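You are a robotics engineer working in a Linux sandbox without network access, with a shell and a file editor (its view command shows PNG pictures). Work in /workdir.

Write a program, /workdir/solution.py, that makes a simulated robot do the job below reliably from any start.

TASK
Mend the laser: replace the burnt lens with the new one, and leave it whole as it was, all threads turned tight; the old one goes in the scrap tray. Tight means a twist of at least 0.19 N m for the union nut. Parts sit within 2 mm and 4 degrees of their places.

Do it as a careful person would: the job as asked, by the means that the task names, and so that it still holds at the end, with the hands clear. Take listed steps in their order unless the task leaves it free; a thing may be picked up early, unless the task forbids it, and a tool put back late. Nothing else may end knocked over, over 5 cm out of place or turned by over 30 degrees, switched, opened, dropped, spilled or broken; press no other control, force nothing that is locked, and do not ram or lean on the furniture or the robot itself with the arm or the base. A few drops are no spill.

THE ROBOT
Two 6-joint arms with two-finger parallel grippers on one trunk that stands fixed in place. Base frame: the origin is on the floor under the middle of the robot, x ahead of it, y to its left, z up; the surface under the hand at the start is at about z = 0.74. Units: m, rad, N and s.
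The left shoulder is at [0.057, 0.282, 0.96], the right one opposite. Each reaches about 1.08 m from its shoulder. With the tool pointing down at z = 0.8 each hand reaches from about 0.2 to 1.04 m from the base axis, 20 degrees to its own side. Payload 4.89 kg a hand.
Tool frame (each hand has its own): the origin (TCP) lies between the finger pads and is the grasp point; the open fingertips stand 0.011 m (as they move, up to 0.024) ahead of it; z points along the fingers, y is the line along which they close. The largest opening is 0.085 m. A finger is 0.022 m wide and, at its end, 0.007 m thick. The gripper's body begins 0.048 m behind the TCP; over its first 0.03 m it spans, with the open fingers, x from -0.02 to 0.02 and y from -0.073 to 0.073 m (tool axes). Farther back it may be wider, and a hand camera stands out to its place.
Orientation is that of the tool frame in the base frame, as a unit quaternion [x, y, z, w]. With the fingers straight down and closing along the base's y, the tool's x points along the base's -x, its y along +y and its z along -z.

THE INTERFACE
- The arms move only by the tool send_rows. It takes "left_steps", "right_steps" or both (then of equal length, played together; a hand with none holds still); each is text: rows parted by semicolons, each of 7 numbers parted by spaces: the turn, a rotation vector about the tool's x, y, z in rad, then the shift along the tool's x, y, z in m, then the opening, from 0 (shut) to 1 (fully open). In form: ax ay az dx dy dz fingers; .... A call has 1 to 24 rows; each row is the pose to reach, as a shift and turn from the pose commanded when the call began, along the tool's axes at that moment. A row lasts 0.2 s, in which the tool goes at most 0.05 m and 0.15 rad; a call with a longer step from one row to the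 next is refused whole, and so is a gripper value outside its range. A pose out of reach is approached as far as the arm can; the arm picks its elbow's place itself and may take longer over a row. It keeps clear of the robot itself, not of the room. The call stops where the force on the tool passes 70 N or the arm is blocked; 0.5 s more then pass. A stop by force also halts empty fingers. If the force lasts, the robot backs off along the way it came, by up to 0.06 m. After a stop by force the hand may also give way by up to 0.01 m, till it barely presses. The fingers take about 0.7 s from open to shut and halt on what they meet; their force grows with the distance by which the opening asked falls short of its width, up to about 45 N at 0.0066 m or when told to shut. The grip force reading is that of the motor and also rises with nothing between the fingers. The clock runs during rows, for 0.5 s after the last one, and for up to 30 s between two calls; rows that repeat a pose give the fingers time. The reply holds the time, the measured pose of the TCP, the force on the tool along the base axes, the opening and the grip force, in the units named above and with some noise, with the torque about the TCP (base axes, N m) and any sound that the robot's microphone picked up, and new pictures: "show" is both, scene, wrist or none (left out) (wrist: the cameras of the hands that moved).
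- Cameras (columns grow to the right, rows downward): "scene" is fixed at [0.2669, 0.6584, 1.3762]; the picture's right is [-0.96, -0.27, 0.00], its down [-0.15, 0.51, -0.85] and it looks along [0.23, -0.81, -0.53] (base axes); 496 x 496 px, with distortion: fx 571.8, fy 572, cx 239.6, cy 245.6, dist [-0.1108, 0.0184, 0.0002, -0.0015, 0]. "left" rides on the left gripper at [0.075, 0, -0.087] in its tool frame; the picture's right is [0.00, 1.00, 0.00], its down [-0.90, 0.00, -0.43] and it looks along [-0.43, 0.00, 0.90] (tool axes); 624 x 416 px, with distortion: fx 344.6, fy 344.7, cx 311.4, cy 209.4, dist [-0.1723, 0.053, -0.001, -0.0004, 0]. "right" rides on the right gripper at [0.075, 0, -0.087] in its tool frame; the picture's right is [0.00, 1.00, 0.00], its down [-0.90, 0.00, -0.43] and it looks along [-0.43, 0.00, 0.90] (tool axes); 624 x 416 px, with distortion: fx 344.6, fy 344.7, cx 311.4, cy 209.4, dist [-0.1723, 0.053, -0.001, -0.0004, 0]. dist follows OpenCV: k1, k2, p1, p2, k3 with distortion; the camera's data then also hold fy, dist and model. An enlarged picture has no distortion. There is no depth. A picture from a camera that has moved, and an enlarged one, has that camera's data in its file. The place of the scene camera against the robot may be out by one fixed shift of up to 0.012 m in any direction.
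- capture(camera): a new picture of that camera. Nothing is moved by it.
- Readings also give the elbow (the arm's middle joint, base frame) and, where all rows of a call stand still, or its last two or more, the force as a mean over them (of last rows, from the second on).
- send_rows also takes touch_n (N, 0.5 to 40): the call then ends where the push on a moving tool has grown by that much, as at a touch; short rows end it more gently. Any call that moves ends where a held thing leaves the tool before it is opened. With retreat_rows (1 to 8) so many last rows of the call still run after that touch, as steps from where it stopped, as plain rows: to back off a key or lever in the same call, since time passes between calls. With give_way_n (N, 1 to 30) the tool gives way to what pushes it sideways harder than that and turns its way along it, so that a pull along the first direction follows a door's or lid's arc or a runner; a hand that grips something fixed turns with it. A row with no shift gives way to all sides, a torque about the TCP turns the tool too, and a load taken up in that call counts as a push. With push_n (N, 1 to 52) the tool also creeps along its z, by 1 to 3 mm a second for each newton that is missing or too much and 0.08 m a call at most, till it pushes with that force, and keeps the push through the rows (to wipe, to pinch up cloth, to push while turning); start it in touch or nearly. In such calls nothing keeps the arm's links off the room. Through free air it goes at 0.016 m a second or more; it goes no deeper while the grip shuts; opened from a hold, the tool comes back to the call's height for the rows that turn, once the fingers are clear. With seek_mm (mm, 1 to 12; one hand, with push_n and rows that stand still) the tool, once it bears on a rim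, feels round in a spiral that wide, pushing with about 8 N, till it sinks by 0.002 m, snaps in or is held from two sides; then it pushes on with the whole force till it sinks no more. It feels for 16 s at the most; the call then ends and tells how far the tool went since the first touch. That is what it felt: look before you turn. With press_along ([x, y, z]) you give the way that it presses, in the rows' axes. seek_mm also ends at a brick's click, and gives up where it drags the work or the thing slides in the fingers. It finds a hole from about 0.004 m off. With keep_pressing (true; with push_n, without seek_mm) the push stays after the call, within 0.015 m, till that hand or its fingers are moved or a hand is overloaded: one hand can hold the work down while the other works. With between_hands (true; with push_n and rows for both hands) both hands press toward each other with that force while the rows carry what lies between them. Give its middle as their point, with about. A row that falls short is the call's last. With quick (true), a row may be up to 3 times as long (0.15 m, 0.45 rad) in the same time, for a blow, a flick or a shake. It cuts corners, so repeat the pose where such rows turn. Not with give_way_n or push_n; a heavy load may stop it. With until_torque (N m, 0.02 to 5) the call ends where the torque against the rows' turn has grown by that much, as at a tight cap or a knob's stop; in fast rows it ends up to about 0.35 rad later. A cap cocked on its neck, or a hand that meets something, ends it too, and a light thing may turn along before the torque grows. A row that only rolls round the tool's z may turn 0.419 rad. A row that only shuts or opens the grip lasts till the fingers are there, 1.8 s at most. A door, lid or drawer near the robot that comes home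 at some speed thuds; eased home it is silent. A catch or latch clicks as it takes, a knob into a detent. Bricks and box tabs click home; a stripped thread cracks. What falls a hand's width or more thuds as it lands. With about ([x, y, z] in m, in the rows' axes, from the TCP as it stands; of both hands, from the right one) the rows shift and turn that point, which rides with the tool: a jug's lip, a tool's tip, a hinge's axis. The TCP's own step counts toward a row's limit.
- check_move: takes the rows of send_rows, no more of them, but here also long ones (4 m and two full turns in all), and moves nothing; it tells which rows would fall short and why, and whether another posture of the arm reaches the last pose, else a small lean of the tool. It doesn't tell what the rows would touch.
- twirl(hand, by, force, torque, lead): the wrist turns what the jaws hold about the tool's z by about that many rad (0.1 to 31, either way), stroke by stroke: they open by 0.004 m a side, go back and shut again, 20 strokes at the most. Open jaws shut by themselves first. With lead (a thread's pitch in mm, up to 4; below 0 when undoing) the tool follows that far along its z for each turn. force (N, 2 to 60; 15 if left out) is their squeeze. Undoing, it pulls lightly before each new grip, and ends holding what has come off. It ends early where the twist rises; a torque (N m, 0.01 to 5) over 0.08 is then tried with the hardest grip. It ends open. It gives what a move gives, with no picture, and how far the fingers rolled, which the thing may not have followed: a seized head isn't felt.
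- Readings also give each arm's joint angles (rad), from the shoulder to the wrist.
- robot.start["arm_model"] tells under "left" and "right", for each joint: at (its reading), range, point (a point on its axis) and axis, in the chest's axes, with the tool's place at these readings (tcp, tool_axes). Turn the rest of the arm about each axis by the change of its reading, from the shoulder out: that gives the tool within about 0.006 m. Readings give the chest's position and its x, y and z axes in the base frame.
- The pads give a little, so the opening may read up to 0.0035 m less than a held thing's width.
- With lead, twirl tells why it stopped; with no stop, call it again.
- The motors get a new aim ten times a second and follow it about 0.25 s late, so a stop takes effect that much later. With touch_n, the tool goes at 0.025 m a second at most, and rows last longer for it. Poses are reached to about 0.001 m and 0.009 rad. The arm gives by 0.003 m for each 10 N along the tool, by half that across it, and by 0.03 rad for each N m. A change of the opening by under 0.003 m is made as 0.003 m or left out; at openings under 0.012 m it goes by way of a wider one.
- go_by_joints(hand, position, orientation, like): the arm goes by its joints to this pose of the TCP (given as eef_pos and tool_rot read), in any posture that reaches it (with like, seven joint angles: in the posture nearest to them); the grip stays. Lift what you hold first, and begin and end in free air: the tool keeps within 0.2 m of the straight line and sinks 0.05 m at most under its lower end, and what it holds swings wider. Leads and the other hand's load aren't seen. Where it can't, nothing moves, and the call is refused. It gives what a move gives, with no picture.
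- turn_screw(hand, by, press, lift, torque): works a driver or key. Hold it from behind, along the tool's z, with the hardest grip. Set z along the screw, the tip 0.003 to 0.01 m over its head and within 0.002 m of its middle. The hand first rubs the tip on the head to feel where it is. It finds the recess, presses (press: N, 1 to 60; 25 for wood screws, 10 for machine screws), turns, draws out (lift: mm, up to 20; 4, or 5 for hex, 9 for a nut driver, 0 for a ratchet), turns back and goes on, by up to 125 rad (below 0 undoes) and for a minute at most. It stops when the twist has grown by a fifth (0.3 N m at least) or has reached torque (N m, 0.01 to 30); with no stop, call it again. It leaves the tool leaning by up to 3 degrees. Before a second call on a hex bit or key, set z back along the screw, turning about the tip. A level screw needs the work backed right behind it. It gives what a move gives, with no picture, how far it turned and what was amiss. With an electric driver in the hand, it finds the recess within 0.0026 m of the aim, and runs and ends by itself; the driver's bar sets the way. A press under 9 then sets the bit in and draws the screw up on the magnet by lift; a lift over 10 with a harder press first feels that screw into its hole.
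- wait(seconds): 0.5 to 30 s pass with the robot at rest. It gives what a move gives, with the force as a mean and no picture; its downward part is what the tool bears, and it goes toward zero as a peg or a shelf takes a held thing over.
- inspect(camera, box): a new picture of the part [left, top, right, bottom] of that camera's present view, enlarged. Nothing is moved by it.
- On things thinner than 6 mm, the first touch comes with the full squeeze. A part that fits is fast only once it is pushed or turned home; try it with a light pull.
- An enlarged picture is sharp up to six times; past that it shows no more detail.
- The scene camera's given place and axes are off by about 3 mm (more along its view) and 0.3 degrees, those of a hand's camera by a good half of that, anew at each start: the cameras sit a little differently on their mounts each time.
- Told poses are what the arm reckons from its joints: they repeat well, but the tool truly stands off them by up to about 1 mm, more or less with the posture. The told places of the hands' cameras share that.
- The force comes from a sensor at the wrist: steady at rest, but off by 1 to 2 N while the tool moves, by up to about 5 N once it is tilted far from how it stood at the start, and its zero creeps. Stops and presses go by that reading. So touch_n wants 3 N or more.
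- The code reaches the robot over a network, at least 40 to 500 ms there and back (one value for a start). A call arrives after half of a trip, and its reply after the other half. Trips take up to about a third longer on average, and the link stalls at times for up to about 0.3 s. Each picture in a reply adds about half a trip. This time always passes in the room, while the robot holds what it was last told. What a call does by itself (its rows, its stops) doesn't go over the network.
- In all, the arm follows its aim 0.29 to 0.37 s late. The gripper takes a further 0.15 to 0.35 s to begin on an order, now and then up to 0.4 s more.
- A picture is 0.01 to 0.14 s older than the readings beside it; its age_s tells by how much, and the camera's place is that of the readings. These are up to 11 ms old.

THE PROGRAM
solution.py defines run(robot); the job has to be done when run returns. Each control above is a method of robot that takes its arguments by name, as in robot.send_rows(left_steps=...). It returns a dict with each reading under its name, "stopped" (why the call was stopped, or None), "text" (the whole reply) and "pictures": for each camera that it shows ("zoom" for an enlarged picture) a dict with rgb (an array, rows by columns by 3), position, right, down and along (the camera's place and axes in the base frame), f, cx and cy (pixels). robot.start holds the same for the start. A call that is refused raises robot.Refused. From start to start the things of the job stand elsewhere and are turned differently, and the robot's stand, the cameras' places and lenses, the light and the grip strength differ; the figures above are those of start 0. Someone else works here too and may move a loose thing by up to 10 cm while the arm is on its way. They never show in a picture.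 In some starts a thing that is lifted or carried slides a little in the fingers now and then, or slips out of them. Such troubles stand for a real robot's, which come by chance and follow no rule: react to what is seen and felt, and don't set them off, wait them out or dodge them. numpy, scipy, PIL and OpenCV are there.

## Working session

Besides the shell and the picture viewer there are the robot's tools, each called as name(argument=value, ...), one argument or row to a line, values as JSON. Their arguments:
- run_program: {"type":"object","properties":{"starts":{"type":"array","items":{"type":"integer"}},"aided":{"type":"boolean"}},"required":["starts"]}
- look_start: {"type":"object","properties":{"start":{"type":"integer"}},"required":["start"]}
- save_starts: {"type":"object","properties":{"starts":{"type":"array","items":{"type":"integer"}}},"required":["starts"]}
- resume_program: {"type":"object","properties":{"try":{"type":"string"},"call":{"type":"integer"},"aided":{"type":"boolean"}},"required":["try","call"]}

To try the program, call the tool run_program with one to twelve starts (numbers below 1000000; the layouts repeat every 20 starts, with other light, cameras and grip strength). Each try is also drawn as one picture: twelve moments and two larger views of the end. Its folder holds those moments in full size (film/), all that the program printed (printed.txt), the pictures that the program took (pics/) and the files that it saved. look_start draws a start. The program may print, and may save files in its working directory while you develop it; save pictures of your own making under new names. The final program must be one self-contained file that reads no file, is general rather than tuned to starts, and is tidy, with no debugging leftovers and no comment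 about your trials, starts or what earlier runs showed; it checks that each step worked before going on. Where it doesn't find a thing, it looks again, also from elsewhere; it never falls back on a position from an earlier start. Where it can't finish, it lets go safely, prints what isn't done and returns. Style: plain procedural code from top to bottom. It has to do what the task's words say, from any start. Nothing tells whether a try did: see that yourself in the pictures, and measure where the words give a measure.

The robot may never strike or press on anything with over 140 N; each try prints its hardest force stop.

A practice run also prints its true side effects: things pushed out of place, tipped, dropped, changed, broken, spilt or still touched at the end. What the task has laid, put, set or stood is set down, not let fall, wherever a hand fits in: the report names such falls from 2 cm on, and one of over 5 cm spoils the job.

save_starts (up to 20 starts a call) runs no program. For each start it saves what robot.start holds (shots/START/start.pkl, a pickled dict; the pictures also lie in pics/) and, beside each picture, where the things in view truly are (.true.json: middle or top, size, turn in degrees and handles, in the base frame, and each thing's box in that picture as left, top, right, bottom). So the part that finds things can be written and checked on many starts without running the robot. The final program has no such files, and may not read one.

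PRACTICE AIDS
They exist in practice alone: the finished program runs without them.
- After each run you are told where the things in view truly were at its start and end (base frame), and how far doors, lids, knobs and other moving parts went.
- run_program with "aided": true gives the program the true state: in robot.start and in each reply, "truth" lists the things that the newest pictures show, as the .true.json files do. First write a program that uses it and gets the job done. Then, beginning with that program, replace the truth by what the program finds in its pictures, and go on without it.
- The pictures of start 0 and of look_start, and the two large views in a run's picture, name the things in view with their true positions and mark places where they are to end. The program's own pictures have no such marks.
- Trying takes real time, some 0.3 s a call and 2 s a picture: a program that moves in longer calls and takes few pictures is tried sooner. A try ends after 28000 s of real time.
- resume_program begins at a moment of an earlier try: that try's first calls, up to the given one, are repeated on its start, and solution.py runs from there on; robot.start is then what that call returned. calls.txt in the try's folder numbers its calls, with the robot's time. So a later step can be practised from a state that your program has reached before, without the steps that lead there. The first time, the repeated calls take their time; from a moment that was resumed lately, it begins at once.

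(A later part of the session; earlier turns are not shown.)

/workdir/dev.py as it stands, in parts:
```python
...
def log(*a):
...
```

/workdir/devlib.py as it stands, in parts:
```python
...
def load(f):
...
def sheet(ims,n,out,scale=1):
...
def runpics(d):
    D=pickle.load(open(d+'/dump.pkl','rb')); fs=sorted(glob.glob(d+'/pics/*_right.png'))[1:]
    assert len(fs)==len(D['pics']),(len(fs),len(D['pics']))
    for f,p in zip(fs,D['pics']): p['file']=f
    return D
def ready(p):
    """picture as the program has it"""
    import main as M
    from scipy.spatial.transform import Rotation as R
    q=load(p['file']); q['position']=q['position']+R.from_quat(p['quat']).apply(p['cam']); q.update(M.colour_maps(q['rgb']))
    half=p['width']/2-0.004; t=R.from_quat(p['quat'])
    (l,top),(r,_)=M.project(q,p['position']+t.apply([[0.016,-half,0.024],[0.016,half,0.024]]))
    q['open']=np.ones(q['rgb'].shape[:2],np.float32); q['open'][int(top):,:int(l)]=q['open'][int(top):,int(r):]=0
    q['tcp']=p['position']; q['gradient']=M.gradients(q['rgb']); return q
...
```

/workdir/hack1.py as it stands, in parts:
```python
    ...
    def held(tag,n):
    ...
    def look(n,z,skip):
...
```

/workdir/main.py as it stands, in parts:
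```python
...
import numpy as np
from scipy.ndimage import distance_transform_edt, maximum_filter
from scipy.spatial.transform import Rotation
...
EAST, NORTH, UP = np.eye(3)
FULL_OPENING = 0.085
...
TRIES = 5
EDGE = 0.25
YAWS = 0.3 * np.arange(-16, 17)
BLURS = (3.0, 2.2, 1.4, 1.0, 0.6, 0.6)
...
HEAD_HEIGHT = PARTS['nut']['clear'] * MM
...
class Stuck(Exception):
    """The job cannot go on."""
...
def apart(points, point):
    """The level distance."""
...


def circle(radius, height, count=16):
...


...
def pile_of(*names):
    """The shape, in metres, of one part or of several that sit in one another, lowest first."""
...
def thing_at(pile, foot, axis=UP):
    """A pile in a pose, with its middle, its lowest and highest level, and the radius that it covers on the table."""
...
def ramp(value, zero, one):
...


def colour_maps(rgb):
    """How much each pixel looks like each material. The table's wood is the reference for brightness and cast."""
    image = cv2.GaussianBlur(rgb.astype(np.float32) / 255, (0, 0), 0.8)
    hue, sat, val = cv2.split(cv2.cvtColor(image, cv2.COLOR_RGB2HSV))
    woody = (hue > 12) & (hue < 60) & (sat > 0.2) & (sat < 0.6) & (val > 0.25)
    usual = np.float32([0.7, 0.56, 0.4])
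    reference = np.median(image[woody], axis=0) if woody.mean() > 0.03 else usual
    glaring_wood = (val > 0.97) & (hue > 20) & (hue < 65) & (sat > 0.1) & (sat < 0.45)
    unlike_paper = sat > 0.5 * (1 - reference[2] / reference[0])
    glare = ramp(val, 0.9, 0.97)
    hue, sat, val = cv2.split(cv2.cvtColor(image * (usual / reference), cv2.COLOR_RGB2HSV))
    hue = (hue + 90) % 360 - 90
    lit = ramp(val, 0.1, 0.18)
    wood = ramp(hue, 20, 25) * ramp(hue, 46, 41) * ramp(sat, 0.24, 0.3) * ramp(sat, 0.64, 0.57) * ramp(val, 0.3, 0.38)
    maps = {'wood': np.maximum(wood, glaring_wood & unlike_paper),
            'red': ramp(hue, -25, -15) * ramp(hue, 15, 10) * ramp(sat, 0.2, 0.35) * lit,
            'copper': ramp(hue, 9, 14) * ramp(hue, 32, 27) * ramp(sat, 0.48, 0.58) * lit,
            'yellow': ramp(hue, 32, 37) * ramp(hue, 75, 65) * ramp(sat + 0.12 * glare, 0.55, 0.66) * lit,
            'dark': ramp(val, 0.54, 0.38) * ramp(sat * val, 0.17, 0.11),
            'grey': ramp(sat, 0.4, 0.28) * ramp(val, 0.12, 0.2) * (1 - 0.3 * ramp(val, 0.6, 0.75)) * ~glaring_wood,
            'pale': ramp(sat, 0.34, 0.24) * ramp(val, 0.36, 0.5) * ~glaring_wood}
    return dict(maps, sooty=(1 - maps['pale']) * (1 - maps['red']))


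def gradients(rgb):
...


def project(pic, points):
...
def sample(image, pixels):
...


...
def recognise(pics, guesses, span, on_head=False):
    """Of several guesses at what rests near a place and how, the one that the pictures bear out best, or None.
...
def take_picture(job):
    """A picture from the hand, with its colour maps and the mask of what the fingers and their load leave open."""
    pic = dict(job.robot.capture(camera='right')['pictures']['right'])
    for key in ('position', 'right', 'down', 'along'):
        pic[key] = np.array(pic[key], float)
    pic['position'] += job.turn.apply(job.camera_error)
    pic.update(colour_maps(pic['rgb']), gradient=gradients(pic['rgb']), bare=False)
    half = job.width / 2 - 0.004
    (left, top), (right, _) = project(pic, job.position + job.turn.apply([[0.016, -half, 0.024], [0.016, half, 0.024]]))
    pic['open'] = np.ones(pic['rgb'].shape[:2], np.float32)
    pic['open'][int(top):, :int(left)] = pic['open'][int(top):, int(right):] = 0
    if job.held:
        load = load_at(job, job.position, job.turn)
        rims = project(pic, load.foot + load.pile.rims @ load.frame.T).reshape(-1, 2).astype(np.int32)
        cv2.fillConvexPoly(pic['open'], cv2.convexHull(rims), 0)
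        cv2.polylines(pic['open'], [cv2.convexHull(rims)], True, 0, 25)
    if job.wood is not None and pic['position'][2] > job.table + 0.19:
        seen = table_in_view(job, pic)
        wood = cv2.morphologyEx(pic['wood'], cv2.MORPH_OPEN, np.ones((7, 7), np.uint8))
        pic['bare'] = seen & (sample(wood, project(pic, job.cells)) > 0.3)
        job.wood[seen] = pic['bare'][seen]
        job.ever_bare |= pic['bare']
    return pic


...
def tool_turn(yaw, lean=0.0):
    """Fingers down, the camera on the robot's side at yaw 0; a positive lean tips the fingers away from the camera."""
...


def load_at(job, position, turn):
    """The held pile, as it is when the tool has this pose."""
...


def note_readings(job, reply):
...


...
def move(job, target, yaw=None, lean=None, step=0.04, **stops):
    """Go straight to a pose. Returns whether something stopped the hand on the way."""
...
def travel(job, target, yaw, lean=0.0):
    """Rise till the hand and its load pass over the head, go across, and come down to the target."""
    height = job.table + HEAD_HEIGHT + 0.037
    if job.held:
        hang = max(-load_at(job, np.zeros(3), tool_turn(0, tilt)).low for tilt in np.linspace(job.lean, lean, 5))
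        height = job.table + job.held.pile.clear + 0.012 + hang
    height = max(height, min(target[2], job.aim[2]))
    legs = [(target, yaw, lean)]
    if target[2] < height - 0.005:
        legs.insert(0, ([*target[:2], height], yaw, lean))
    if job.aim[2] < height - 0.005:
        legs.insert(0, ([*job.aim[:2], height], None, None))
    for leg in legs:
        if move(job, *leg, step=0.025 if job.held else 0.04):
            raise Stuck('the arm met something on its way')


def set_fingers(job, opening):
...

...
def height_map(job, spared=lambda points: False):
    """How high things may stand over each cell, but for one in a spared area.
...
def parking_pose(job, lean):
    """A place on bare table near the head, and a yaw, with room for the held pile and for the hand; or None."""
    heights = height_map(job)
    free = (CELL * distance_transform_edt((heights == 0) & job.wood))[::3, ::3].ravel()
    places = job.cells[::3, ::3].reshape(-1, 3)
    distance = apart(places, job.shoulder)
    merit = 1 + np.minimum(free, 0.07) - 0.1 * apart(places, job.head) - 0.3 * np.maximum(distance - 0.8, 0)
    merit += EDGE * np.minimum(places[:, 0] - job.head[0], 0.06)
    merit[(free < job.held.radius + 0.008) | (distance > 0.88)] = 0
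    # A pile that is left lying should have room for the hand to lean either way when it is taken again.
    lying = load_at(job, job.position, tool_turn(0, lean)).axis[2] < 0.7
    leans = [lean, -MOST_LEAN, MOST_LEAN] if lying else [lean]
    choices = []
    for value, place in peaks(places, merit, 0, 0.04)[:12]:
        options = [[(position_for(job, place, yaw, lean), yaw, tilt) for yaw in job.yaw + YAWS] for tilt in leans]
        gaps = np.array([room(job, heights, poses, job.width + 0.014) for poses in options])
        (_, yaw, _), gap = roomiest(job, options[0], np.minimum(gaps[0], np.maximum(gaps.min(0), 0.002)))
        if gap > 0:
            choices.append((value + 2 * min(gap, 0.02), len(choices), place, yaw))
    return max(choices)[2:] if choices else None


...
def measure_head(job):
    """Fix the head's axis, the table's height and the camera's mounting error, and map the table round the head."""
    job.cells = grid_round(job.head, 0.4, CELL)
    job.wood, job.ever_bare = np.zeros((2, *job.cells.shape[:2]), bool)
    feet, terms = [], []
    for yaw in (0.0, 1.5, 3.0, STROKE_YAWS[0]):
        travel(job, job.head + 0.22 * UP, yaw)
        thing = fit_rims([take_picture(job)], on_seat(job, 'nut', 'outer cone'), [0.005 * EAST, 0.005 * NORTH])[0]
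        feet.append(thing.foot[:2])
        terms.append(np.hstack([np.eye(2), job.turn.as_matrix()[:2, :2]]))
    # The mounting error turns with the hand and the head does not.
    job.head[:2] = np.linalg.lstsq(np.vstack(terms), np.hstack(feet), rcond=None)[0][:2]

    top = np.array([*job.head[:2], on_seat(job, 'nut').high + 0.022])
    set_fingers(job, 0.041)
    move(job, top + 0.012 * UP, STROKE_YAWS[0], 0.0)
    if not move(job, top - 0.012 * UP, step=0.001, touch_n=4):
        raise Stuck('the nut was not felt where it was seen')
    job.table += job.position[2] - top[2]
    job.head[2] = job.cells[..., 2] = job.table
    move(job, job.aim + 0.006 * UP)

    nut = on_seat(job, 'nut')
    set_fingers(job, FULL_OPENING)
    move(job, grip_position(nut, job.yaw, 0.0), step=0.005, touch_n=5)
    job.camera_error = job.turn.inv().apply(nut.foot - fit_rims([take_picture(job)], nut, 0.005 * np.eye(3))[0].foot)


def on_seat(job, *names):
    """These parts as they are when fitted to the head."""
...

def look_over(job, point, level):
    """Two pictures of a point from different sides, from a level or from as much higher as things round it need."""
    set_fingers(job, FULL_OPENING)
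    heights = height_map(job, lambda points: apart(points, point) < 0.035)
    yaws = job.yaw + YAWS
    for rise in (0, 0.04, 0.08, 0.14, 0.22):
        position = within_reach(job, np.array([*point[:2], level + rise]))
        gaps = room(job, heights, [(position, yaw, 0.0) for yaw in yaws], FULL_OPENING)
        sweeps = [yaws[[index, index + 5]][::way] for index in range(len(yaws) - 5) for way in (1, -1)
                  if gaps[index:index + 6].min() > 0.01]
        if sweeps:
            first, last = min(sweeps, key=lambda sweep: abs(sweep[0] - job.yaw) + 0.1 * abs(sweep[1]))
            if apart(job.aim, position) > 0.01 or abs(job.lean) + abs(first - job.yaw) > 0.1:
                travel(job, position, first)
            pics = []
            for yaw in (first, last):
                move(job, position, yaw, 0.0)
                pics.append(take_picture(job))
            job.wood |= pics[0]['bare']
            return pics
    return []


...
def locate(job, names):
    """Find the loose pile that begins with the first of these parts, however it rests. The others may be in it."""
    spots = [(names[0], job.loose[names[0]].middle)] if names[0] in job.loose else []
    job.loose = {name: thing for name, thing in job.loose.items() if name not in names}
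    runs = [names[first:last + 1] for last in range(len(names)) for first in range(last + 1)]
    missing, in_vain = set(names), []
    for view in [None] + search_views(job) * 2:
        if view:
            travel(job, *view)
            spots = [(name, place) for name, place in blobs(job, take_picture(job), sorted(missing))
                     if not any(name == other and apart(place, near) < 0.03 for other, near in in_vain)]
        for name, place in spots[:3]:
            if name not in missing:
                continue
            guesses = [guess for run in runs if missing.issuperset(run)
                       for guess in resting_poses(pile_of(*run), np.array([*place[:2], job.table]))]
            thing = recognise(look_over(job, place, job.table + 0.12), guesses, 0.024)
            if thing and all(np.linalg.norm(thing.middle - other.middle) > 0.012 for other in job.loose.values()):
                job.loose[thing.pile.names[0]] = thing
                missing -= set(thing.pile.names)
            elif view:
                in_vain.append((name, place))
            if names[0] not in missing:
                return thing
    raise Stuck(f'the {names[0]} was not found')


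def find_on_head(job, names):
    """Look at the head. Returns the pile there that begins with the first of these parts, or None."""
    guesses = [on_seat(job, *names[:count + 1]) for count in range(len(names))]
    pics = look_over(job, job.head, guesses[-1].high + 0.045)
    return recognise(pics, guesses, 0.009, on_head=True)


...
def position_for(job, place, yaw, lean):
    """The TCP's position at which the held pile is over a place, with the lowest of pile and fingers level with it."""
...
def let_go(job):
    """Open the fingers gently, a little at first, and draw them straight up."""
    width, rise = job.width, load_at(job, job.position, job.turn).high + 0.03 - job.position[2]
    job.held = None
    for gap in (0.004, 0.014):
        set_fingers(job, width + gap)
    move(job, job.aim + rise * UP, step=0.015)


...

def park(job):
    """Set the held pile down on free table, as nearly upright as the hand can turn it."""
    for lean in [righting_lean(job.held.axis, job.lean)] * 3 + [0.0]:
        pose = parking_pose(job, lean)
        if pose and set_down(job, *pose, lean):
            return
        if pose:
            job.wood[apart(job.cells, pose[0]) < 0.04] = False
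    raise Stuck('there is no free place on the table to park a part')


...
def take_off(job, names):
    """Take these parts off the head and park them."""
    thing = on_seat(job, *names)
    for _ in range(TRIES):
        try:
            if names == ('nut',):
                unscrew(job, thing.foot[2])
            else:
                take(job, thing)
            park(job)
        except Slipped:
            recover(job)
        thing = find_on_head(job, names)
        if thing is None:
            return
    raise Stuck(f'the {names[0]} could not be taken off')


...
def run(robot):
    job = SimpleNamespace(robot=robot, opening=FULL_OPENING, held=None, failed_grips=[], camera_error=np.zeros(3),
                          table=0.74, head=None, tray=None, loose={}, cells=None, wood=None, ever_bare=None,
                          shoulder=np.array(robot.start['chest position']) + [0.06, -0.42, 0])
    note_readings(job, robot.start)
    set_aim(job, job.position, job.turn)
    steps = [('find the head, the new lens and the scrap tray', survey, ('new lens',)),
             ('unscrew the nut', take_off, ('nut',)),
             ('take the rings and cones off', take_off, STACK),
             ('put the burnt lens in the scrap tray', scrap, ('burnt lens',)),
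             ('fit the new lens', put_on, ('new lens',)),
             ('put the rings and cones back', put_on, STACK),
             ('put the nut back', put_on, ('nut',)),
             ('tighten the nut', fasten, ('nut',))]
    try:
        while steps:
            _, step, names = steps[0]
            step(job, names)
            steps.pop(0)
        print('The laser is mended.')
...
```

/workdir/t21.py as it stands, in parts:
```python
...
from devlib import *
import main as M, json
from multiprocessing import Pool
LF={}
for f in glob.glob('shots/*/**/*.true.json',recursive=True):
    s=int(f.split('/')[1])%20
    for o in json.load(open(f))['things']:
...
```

```bash
cd /workdir && cp main.py v/main_v6b.py && python - <<'E'
s=open('main.py').read()
def rep(a,b,n=1):
    global s
    assert s.count(a)==n,(s.count(a),a)
    s=s.replace(a,b)
rep('''def colour_maps(rgb):
    """How much each pixel looks like each material. The table's wood is the reference for brightness and cast."""
    image = cv2.GaussianBlur(rgb.astype(np.float32) / 255, (0, 0), 0.8)
    hue, sat, val = cv2.split(cv2.cvtColor(image, cv2.COLOR_RGB2HSV))
    woody = (hue > 12) & (hue < 60) & (sat > 0.2) & (sat < 0.6) & (val > 0.25)
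''','''def colour_maps(rgb, wood_saturation):
    """How much each pixel looks like each material, and the saturation of the table's wood.

    The wood is the reference for brightness and cast. Its expected saturation tells it from paper in warm light.
    """
    image = cv2.GaussianBlur(rgb.astype(np.float32) / 255, (0, 0), 0.8)
    hue, sat, val = cv2.split(cv2.cvtColor(image, cv2.COLOR_RGB2HSV))
    woody = (hue > 12) & (hue < 60) & (sat > 0.72 * wood_saturation) & (sat < 0.6) & (val > 0.25)
''')
rep('''    unlike_paper = sat > 0.5 * (1 - reference[2] / reference[0])
''','''    unlike_paper = sat > 0.6 * wood_saturation
''')
rep('''    return dict(maps, sooty=(1 - maps['pale']) * (1 - maps['red']))
''','''    return dict(maps, sooty=(1 - maps['pale']) * (1 - maps['red'])), 1 - reference[2] / reference[0]
''')
rep('''    pic.update(colour_maps(pic['rgb']), gradient=gradients(pic['rgb']), bare=False)
''','''    maps, saturation = colour_maps(pic['rgb'], job.wood_saturation)
    pic.update(maps, gradient=gradients(pic['rgb']), bare=False)
    if job.head is None:
        job.wood_saturation = saturation
''')
rep('''wood=None, ever_bare=None,
                          shoulder=''','''wood=None, ever_bare=None,
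                          wood_saturation=0.28, shoulder=''')
open('main.py','w').write(s)
s=open('devlib.py').read()
rep("q.update(M.colour_maps(q['rgb']))","q.update(M.colour_maps(q['rgb'],p.get('ws',.28))[0])")
rep("    for f,p in zip(fs,D['pics']): p['file']=f\n","""    import main as M
    ws=.28
    for f in fs[:2]: ws=M.colour_maps(load(f)['rgb'],ws)[1]
    for f,p in zip(fs,D['pics']): p['file']=f; p['ws']=ws
""")
open('devlib.py','w').write(s)
E
python t21.py | awk 'NR==1 || !/worst \[0, 0, 0, 0\]/' | head -70
```

```text
[0, 2, 3, 5, 8, 9, 12, 13, 14, 15, 17, 19]
020_start1000 leaf [8145, 5, 4, 2, 2] worst [3, 2, 2, 2] wood [0.911, 0.908, 0.906, 0.903]
020_start1002 leaf [10260, 11, 7, 5, 2] worst [4, 3, 2, 2] wood [0.776, 0.773, 0.77, 0.767]
020_start1005 leaf [8184, 3, 3, 3, 2] worst [3, 3, 3, 2] wood [0.898, 0.895, 0.891, 0.889]
020_start1008 leaf [6250, 2, 0, 0, 0] worst [2, 0, 0, 0] wood [1.0, 1.0, 1.0, 1.0]
020_start1009 leaf [6046, 2, 0, 0, 0] worst [2, 0, 0, 0] wood [0.67, 0.666, 0.661, 0.653]
021_start0 leaf [12950, 8, 1, 0, 0] worst [5, 1, 0, 0] wood [0.518, 0.505, 0.497, 0.488]
021_start12 leaf [7903, 2, 2, 0, 0] worst [2, 2, 0, 0] wood [0.921, 0.918, 0.916, 0.912]
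022_start1020 leaf [20549, 35, 20, 11, 6] worst [26, 13, 5, 4] wood [0.905, 0.904, 0.901, 0.899]
022_start4023 leaf [11009, 13, 3, 2, 2] worst [4, 3, 2, 2] wood [0.669, 0.663, 0.66, 0.658]
023_start8003 leaf [13408, 8, 0, 0, 0] worst [4, 0, 0, 0] wood [0.598, 0.595, 0.592, 0.588]
024_start7002 leaf [13574, 2, 2, 0, 0] worst [2, 2, 0, 0] wood [0.625, 0.624, 0.622, 0.62]
024_start8003 leaf [14100, 6, 0, 0, 0] worst [3, 0, 0, 0] wood [0.555, 0.551, 0.547, 0.543]
024_start9009 leaf [6697, 3, 0, 0, 0] worst [2, 0, 0, 0] wood [0.697, 0.689, 0.687, 0.68]
025_start8005 leaf [18999, 3, 0, 0, 0] worst [2, 0, 0, 0] wood [0.612, 0.603, 0.598, 0.593]
026_start1033 leaf [13552, 2, 0, 0, 0] worst [2, 0, 0, 0] wood [0.945, 0.945, 0.943, 0.941]
026_start6034 leaf [10722, 2, 0, 0, 0] worst [2, 0, 0, 0] wood [0.652, 0.645, 0.641, 0.633]
029_start60 leaf [12735, 7, 4, 4, 0] worst [2, 2, 2, 0] wood [0.664, 0.658, 0.654, 0.649]
032_start11000 leaf [25115, 43, 40, 37, 36] worst [27, 27, 27, 27] wood [0.893, 0.89, 0.889, 0.887]
032_start11003 leaf [20917, 83, 42, 16, 13] worst [41, 25, 15, 13] wood [0.952, 0.95, 0.948, 0.945]
032_start12000 leaf [24254, 14, 14, 14, 11] worst [4, 4, 4, 2] wood [1.0, 1.0, 1.0, 1.0]
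032_start12002 leaf [23196, 1074, 1045, 1029, 1012] worst [464, 450, 443, 436] wood [1.0, 1.0, 1.0, 1.0]
032_start12003 leaf [20772, 5061, 5039, 5010, 4980] worst [408, 407, 405, 405] wood [0.976, 0.976, 0.976, 0.975]
```

```bash
cd /workdir && python t22.py 032_start12002 032_start12003 && python - <<'E'
import sys; sys.path.insert(0,'/workdir')
from devlib import *
import main as M
D=runpics('runs/021_start0'); print(D['pics'][0]['ws'])
ims=[np.array(Image.open('a.png'))]
a=ims[0]; ims=[a[:,:a.shape[1]//2],a[:,a.shape[1]//2:]]
for k in (2,4):
    q=ready(D['pics'][k]); ims+=[cv2.resize(q['rgb'],None,fx=.8,fy=.8),cv2.resize(np.dstack([(q['wood']*255).astype(np.uint8)]*3),None,fx=.8,fy=.8)]
sheet(ims,2,'a.png')
E
```

```text
0.40349346
```

View /workdir/a.png

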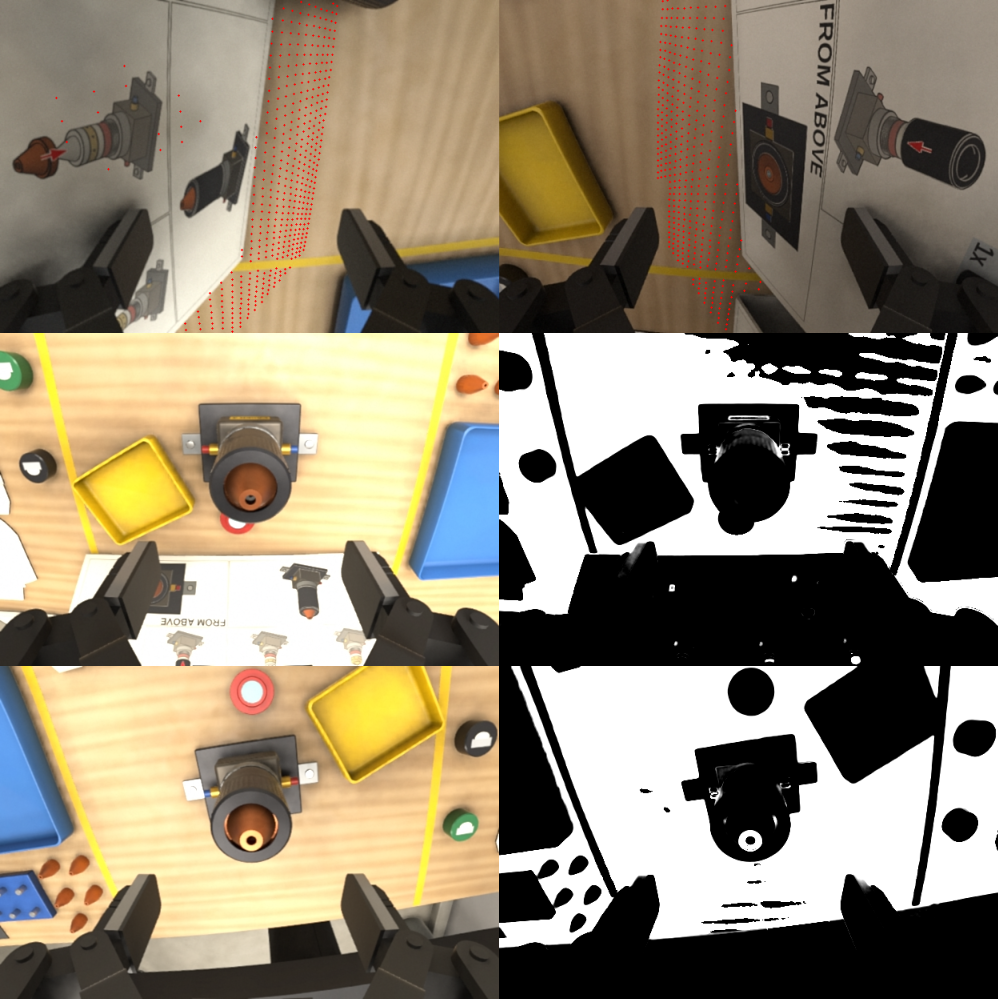

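```bash
cd /workdir && python - <<'E'
s=open('main.py').read()
def rep(a,b,n=1):
    global s
    assert s.count(a)==n,(s.count(a),a)
    s=s.replace(a,b)
rep('''    unlike_paper = sat > 0.6 * wood_saturation
''','''    saturation = 1 - reference[2] / reference[0]
    unlike_paper = sat > 0.5 * saturation
''')
rep("(1 - maps['red'])), 1 - reference[2] / reference[0]","(1 - maps['red'])), saturation")
rep("ramp(sat, 0.24, 0.3) * ramp(sat, 0.64, 0.57)","ramp(sat, 0.28, 0.34) * ramp(sat, 0.64, 0.57)")
rep("    wood = ramp(hue, 20, 25) * ramp(hue, 46, 41) * ramp(sat, 0.28, 0.34) * ramp(sat, 0.64, 0.57) * ramp(val, 0.3, 0.38)\n",
    "    wood = ramp(hue, 20, 25) * ramp(hue, 46, 41) * ramp(sat, 0.28, 0.34) * ramp(sat, 0.64, 0.57) * ramp(val, 0.3, 0.38)\n")
rep("from scipy.ndimage import distance_transform_edt, maximum_filter","from scipy.ndimage import distance_transform_edt, label, maximum_filter")
rep('''        pic['bare'] = seen & (sample(wood, project(pic, job.cells)) > 0.3)
''','''        patches = label(seen & (sample(wood, project(pic, job.cells)) > 0.3))[0]
        pic['bare'] = (patches > 0) & (np.bincount(patches.ravel())[patches] > 30)
''')
rep('''    """Rise till the hand and its load pass over the head, go across, and come down to the target."""
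    height = job.table + HEAD_HEIGHT + 0.037
    if job.held:
        hang = max(-load_at(job, np.zeros(3), tool_turn(0, tilt)).low for tilt in np.linspace(job.lean, lean, 5))
        height = job.table + job.held.pile.clear + 0.012 + hang
''','''    """Rise till the hand and its load pass over what is on the way, go across, and come down to the target."""
    if job.held:
        hang = max(-load_at(job, np.zeros(3), tool_turn(0, tilt)).low for tilt in np.linspace(job.lean, lean, 5))
        height = job.table + job.held.pile.clear + 0.012 + hang
    else:
        on_the_way = np.min([apart(job.cells, point) for point in np.linspace(job.aim, target, 15)], 0) < 0.06
        height = job.table + height_map(job)[on_the_way].max(initial=HEAD_HEIGHT) + 0.037
''')
rep('''def look_over(job, point, level):
''','''def look_over(job, heights, point, level):
''')
rep('''    heights = height_map(job, lambda points: apart(points, point) < 0.035)
    yaws = job.yaw + YAWS
''','''    yaws = job.yaw + YAWS
''')
rep("look_over(job, place, job.table + 0.12)","look_over(job, height_map(job), place, job.table + 0.12)")
rep('''    guesses = [on_seat(job, *names[:count + 1]) for count in range(len(names))]
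    pics = look_over(job, job.head, guesses[-1].high + 0.045)
    return recognise(pics, guesses, 0.009, on_head=True)
''','''    def look(guesses):
        heights = height_map(job, lambda points: apart(points, job.head) < 0.035)
        return recognise(look_over(job, heights, job.head, guesses[-1].high + 0.045), guesses, 0.009, on_head=True)

    seated = [on_seat(job, *names[:count + 1]) for count in range(len(names))]
    if names == ('nut',) and job.slipped:
        # A dropped nut can hang aslant on the outer cone.
        foot = on_seat(job, 'outer cone').foot
        thing = look(seated + [thing_at(pile_of('nut'), foot, axis) for axis in circle(np.sin(0.5), np.cos(0.5))])
        if thing and not thing.upright:
            return thing
    job.slipped = False
    return look(seated)
''')
rep('''    job.held = None
    set_fingers(job, max(job.opening, job.width + 0.004))
''','''    job.held, job.slipped = None, True
    set_fingers(job, max(job.opening, job.width + 0.004))
''')
rep("            if names == ('nut',):\n                unscrew","            if names == ('nut',) and thing.upright:\n                unscrew")
rep('''            park(job)
    except Exception:
        job.held = None
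        for _ in range(10):
            if move(job, job.aim - 0.03 * UP, step=0.004, touch_n=4):
''','''            park(job)
    except Slipped:
        job.held = None
    except Exception:
        job.held = None
        for _ in range(10):
            if move(job, job.aim - 0.03 * UP, step=0.002, touch_n=4):
''')
i=s.index('    job = SimpleNamespace(robot=robot'); j=s.index('    note_readings(job, robot.start)')
s=s[:i]+'''    job = SimpleNamespace(robot=robot, shoulder=np.array(robot.start['chest position']) + [0.06, -0.42, 0],
                          opening=FULL_OPENING, held=None, slipped=False, failed_grips=[],
                          camera_error=np.zeros(3), wood_saturation=0.28,
                          table=0.74, head=None, tray=None, loose={}, cells=None, wood=None, ever_bare=None)
'''+s[j:]
open('main.py','w').write(s)
E
awk 'length>120{print FILENAME": "FNR}' main.py; python t21.py | awk 'NR==1 || !/worst \[0, 0, 0, 0\]/' | head -70
```

```text
[0, 2, 3, 5, 8, 9, 12, 13, 14, 15, 17, 19]
020_start1000 leaf [8145, 2, 2, 2, 2] worst [2, 2, 2, 2] wood [0.91, 0.907, 0.906, 0.901]
020_start1002 leaf [10260, 2, 2, 1, 1] worst [2, 2, 1, 1] wood [0.776, 0.773, 0.769, 0.767]
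020_start1005 leaf [8184, 3, 2, 2, 1] worst [3, 2, 2, 1] wood [0.896, 0.894, 0.891, 0.888]
020_start1008 leaf [6250, 2, 0, 0, 0] worst [2, 0, 0, 0] wood [1.0, 1.0, 1.0, 1.0]
020_start1009 leaf [6046, 2, 0, 0, 0] worst [2, 0, 0, 0] wood [0.67, 0.666, 0.661, 0.653]
021_start0 leaf [12950, 7, 0, 0, 0] worst [5, 0, 0, 0] wood [0.644, 0.634, 0.628, 0.621]
022_start1020 leaf [20549, 7, 6, 4, 3] worst [4, 4, 2, 2] wood [0.905, 0.903, 0.901, 0.898]
022_start4023 leaf [11009, 11, 3, 2, 2] worst [4, 3, 2, 2] wood [0.665, 0.663, 0.659, 0.657]
023_start8003 leaf [13408, 8, 0, 0, 0] worst [4, 0, 0, 0] wood [0.598, 0.595, 0.592, 0.587]
023_start9008 leaf [10814, 125, 119, 112, 108] worst [37, 36, 36, 35] wood [0.64, 0.633, 0.627, 0.623]
024_start8003 leaf [14100, 6, 0, 0, 0] worst [3, 0, 0, 0] wood [0.554, 0.551, 0.547, 0.543]
024_start9009 leaf [6697, 1, 0, 0, 0] worst [1, 0, 0, 0] wood [0.697, 0.689, 0.687, 0.68]
025_start8005 leaf [18999, 2, 0, 0, 0] worst [1, 0, 0, 0] wood [0.606, 0.601, 0.597, 0.593]
032_start11000 leaf [25115, 39, 36, 36, 35] worst [27, 27, 27, 27] wood [0.891, 0.889, 0.888, 0.887]
032_start11003 leaf [20917, 17, 12, 12, 12] worst [13, 12, 12, 12] wood [0.951, 0.95, 0.948, 0.945]
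032_start12000 leaf [24254, 14, 9, 6, 4] worst [4, 3, 3, 2] wood [1.0, 1.0, 1.0, 1.0]
032_start12002 leaf [23196, 1036, 1028, 1017, 1002] worst [445, 443, 439, 435] wood [1.0, 1.0, 1.0, 1.0]
032_start12003 leaf [20772, 5020, 4992, 4975, 4942] worst [407, 405, 405, 404] wood [0.976, 0.975, 0.975, 0.975]
```

```bash
cd /workdir && python - <<'E'
s=open('main.py').read()
def rep(a,b,n=1):
    global s
    assert s.count(a)==n,(s.count(a),a)
    s=s.replace(a,b)
rep("EDGE = 0.25\n","")
rep("    merit += EDGE * np.minimum(places[:, 0] - job.head[0], 0.06)\n","    # On the robot's side of the head, a part that slips is the likeliest to roll off the table.\n    merit -= 0.15 * np.maximum(job.head[0] - places[:, 0], 0)\n")
rep("        travel(job, job.head + 0.22 * UP, yaw)\n","        move(job, job.head + 0.22 * UP, yaw, 0.0)\n")
open('main.py','w').write(s)
E
cat > hang.py <<'E'
"""development only: 13xxx lets go of the nut just off the head's axis; 14xxx searches for a nut that is not on the table"""
import sys,os,numpy as np
sys.path.insert(0,'/workdir')
import dev
def patch(spy):
    M=dev.M; start=int(os.getcwd().split('start')[-1].split('_')[0]); rng=np.random.default_rng(start)
    if start>=14000:
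        def take_off(job,names): M.locate(job,names); raise M.Stuck('found something')
        M.take_off=take_off; return
    left=dict(park=1,seat=2)
    def wrap(fn,key):
        def w(job,*a):
            if job.held.pile.names[0]!='nut' or not left[key]: return fn(job,*a)
            left[key]-=1; r=rng.uniform(.011,.02); t=rng.uniform(0,6.3)
            yaw=np.clip(job.yaw,-1.5,3); place=job.head+[r*np.cos(t),r*np.sin(t),job.held.pile.clear+.012]
            M.travel(job,M.position_for(job,place,yaw,0.0),yaw); job.held=None; M.set_fingers(job,job.width+.006); spy.wait(seconds=1.5); spy.capture(camera='scene')
            o=dev.S['full']['union nut']; dev.log('INJECT hang r %.0f'%(r*1000),np.round((np.array(o['centre'])-job.head)*1000),o['tilt']); raise M.Slipped
        return w
    M.park=wrap(M.park,'park'); M.seat_on_head=wrap(M.seat_on_head,'seat')
def run(robot): dev.run(robot,patch)
E
cat stub.py; printf "import sys\nsys.path.insert(0,'/workdir')\nfrom hang import run\n" > solution.py; python -c "import main"
```

```text
import sys
sys.path.insert(0,'/workdir')
from drop import run
```

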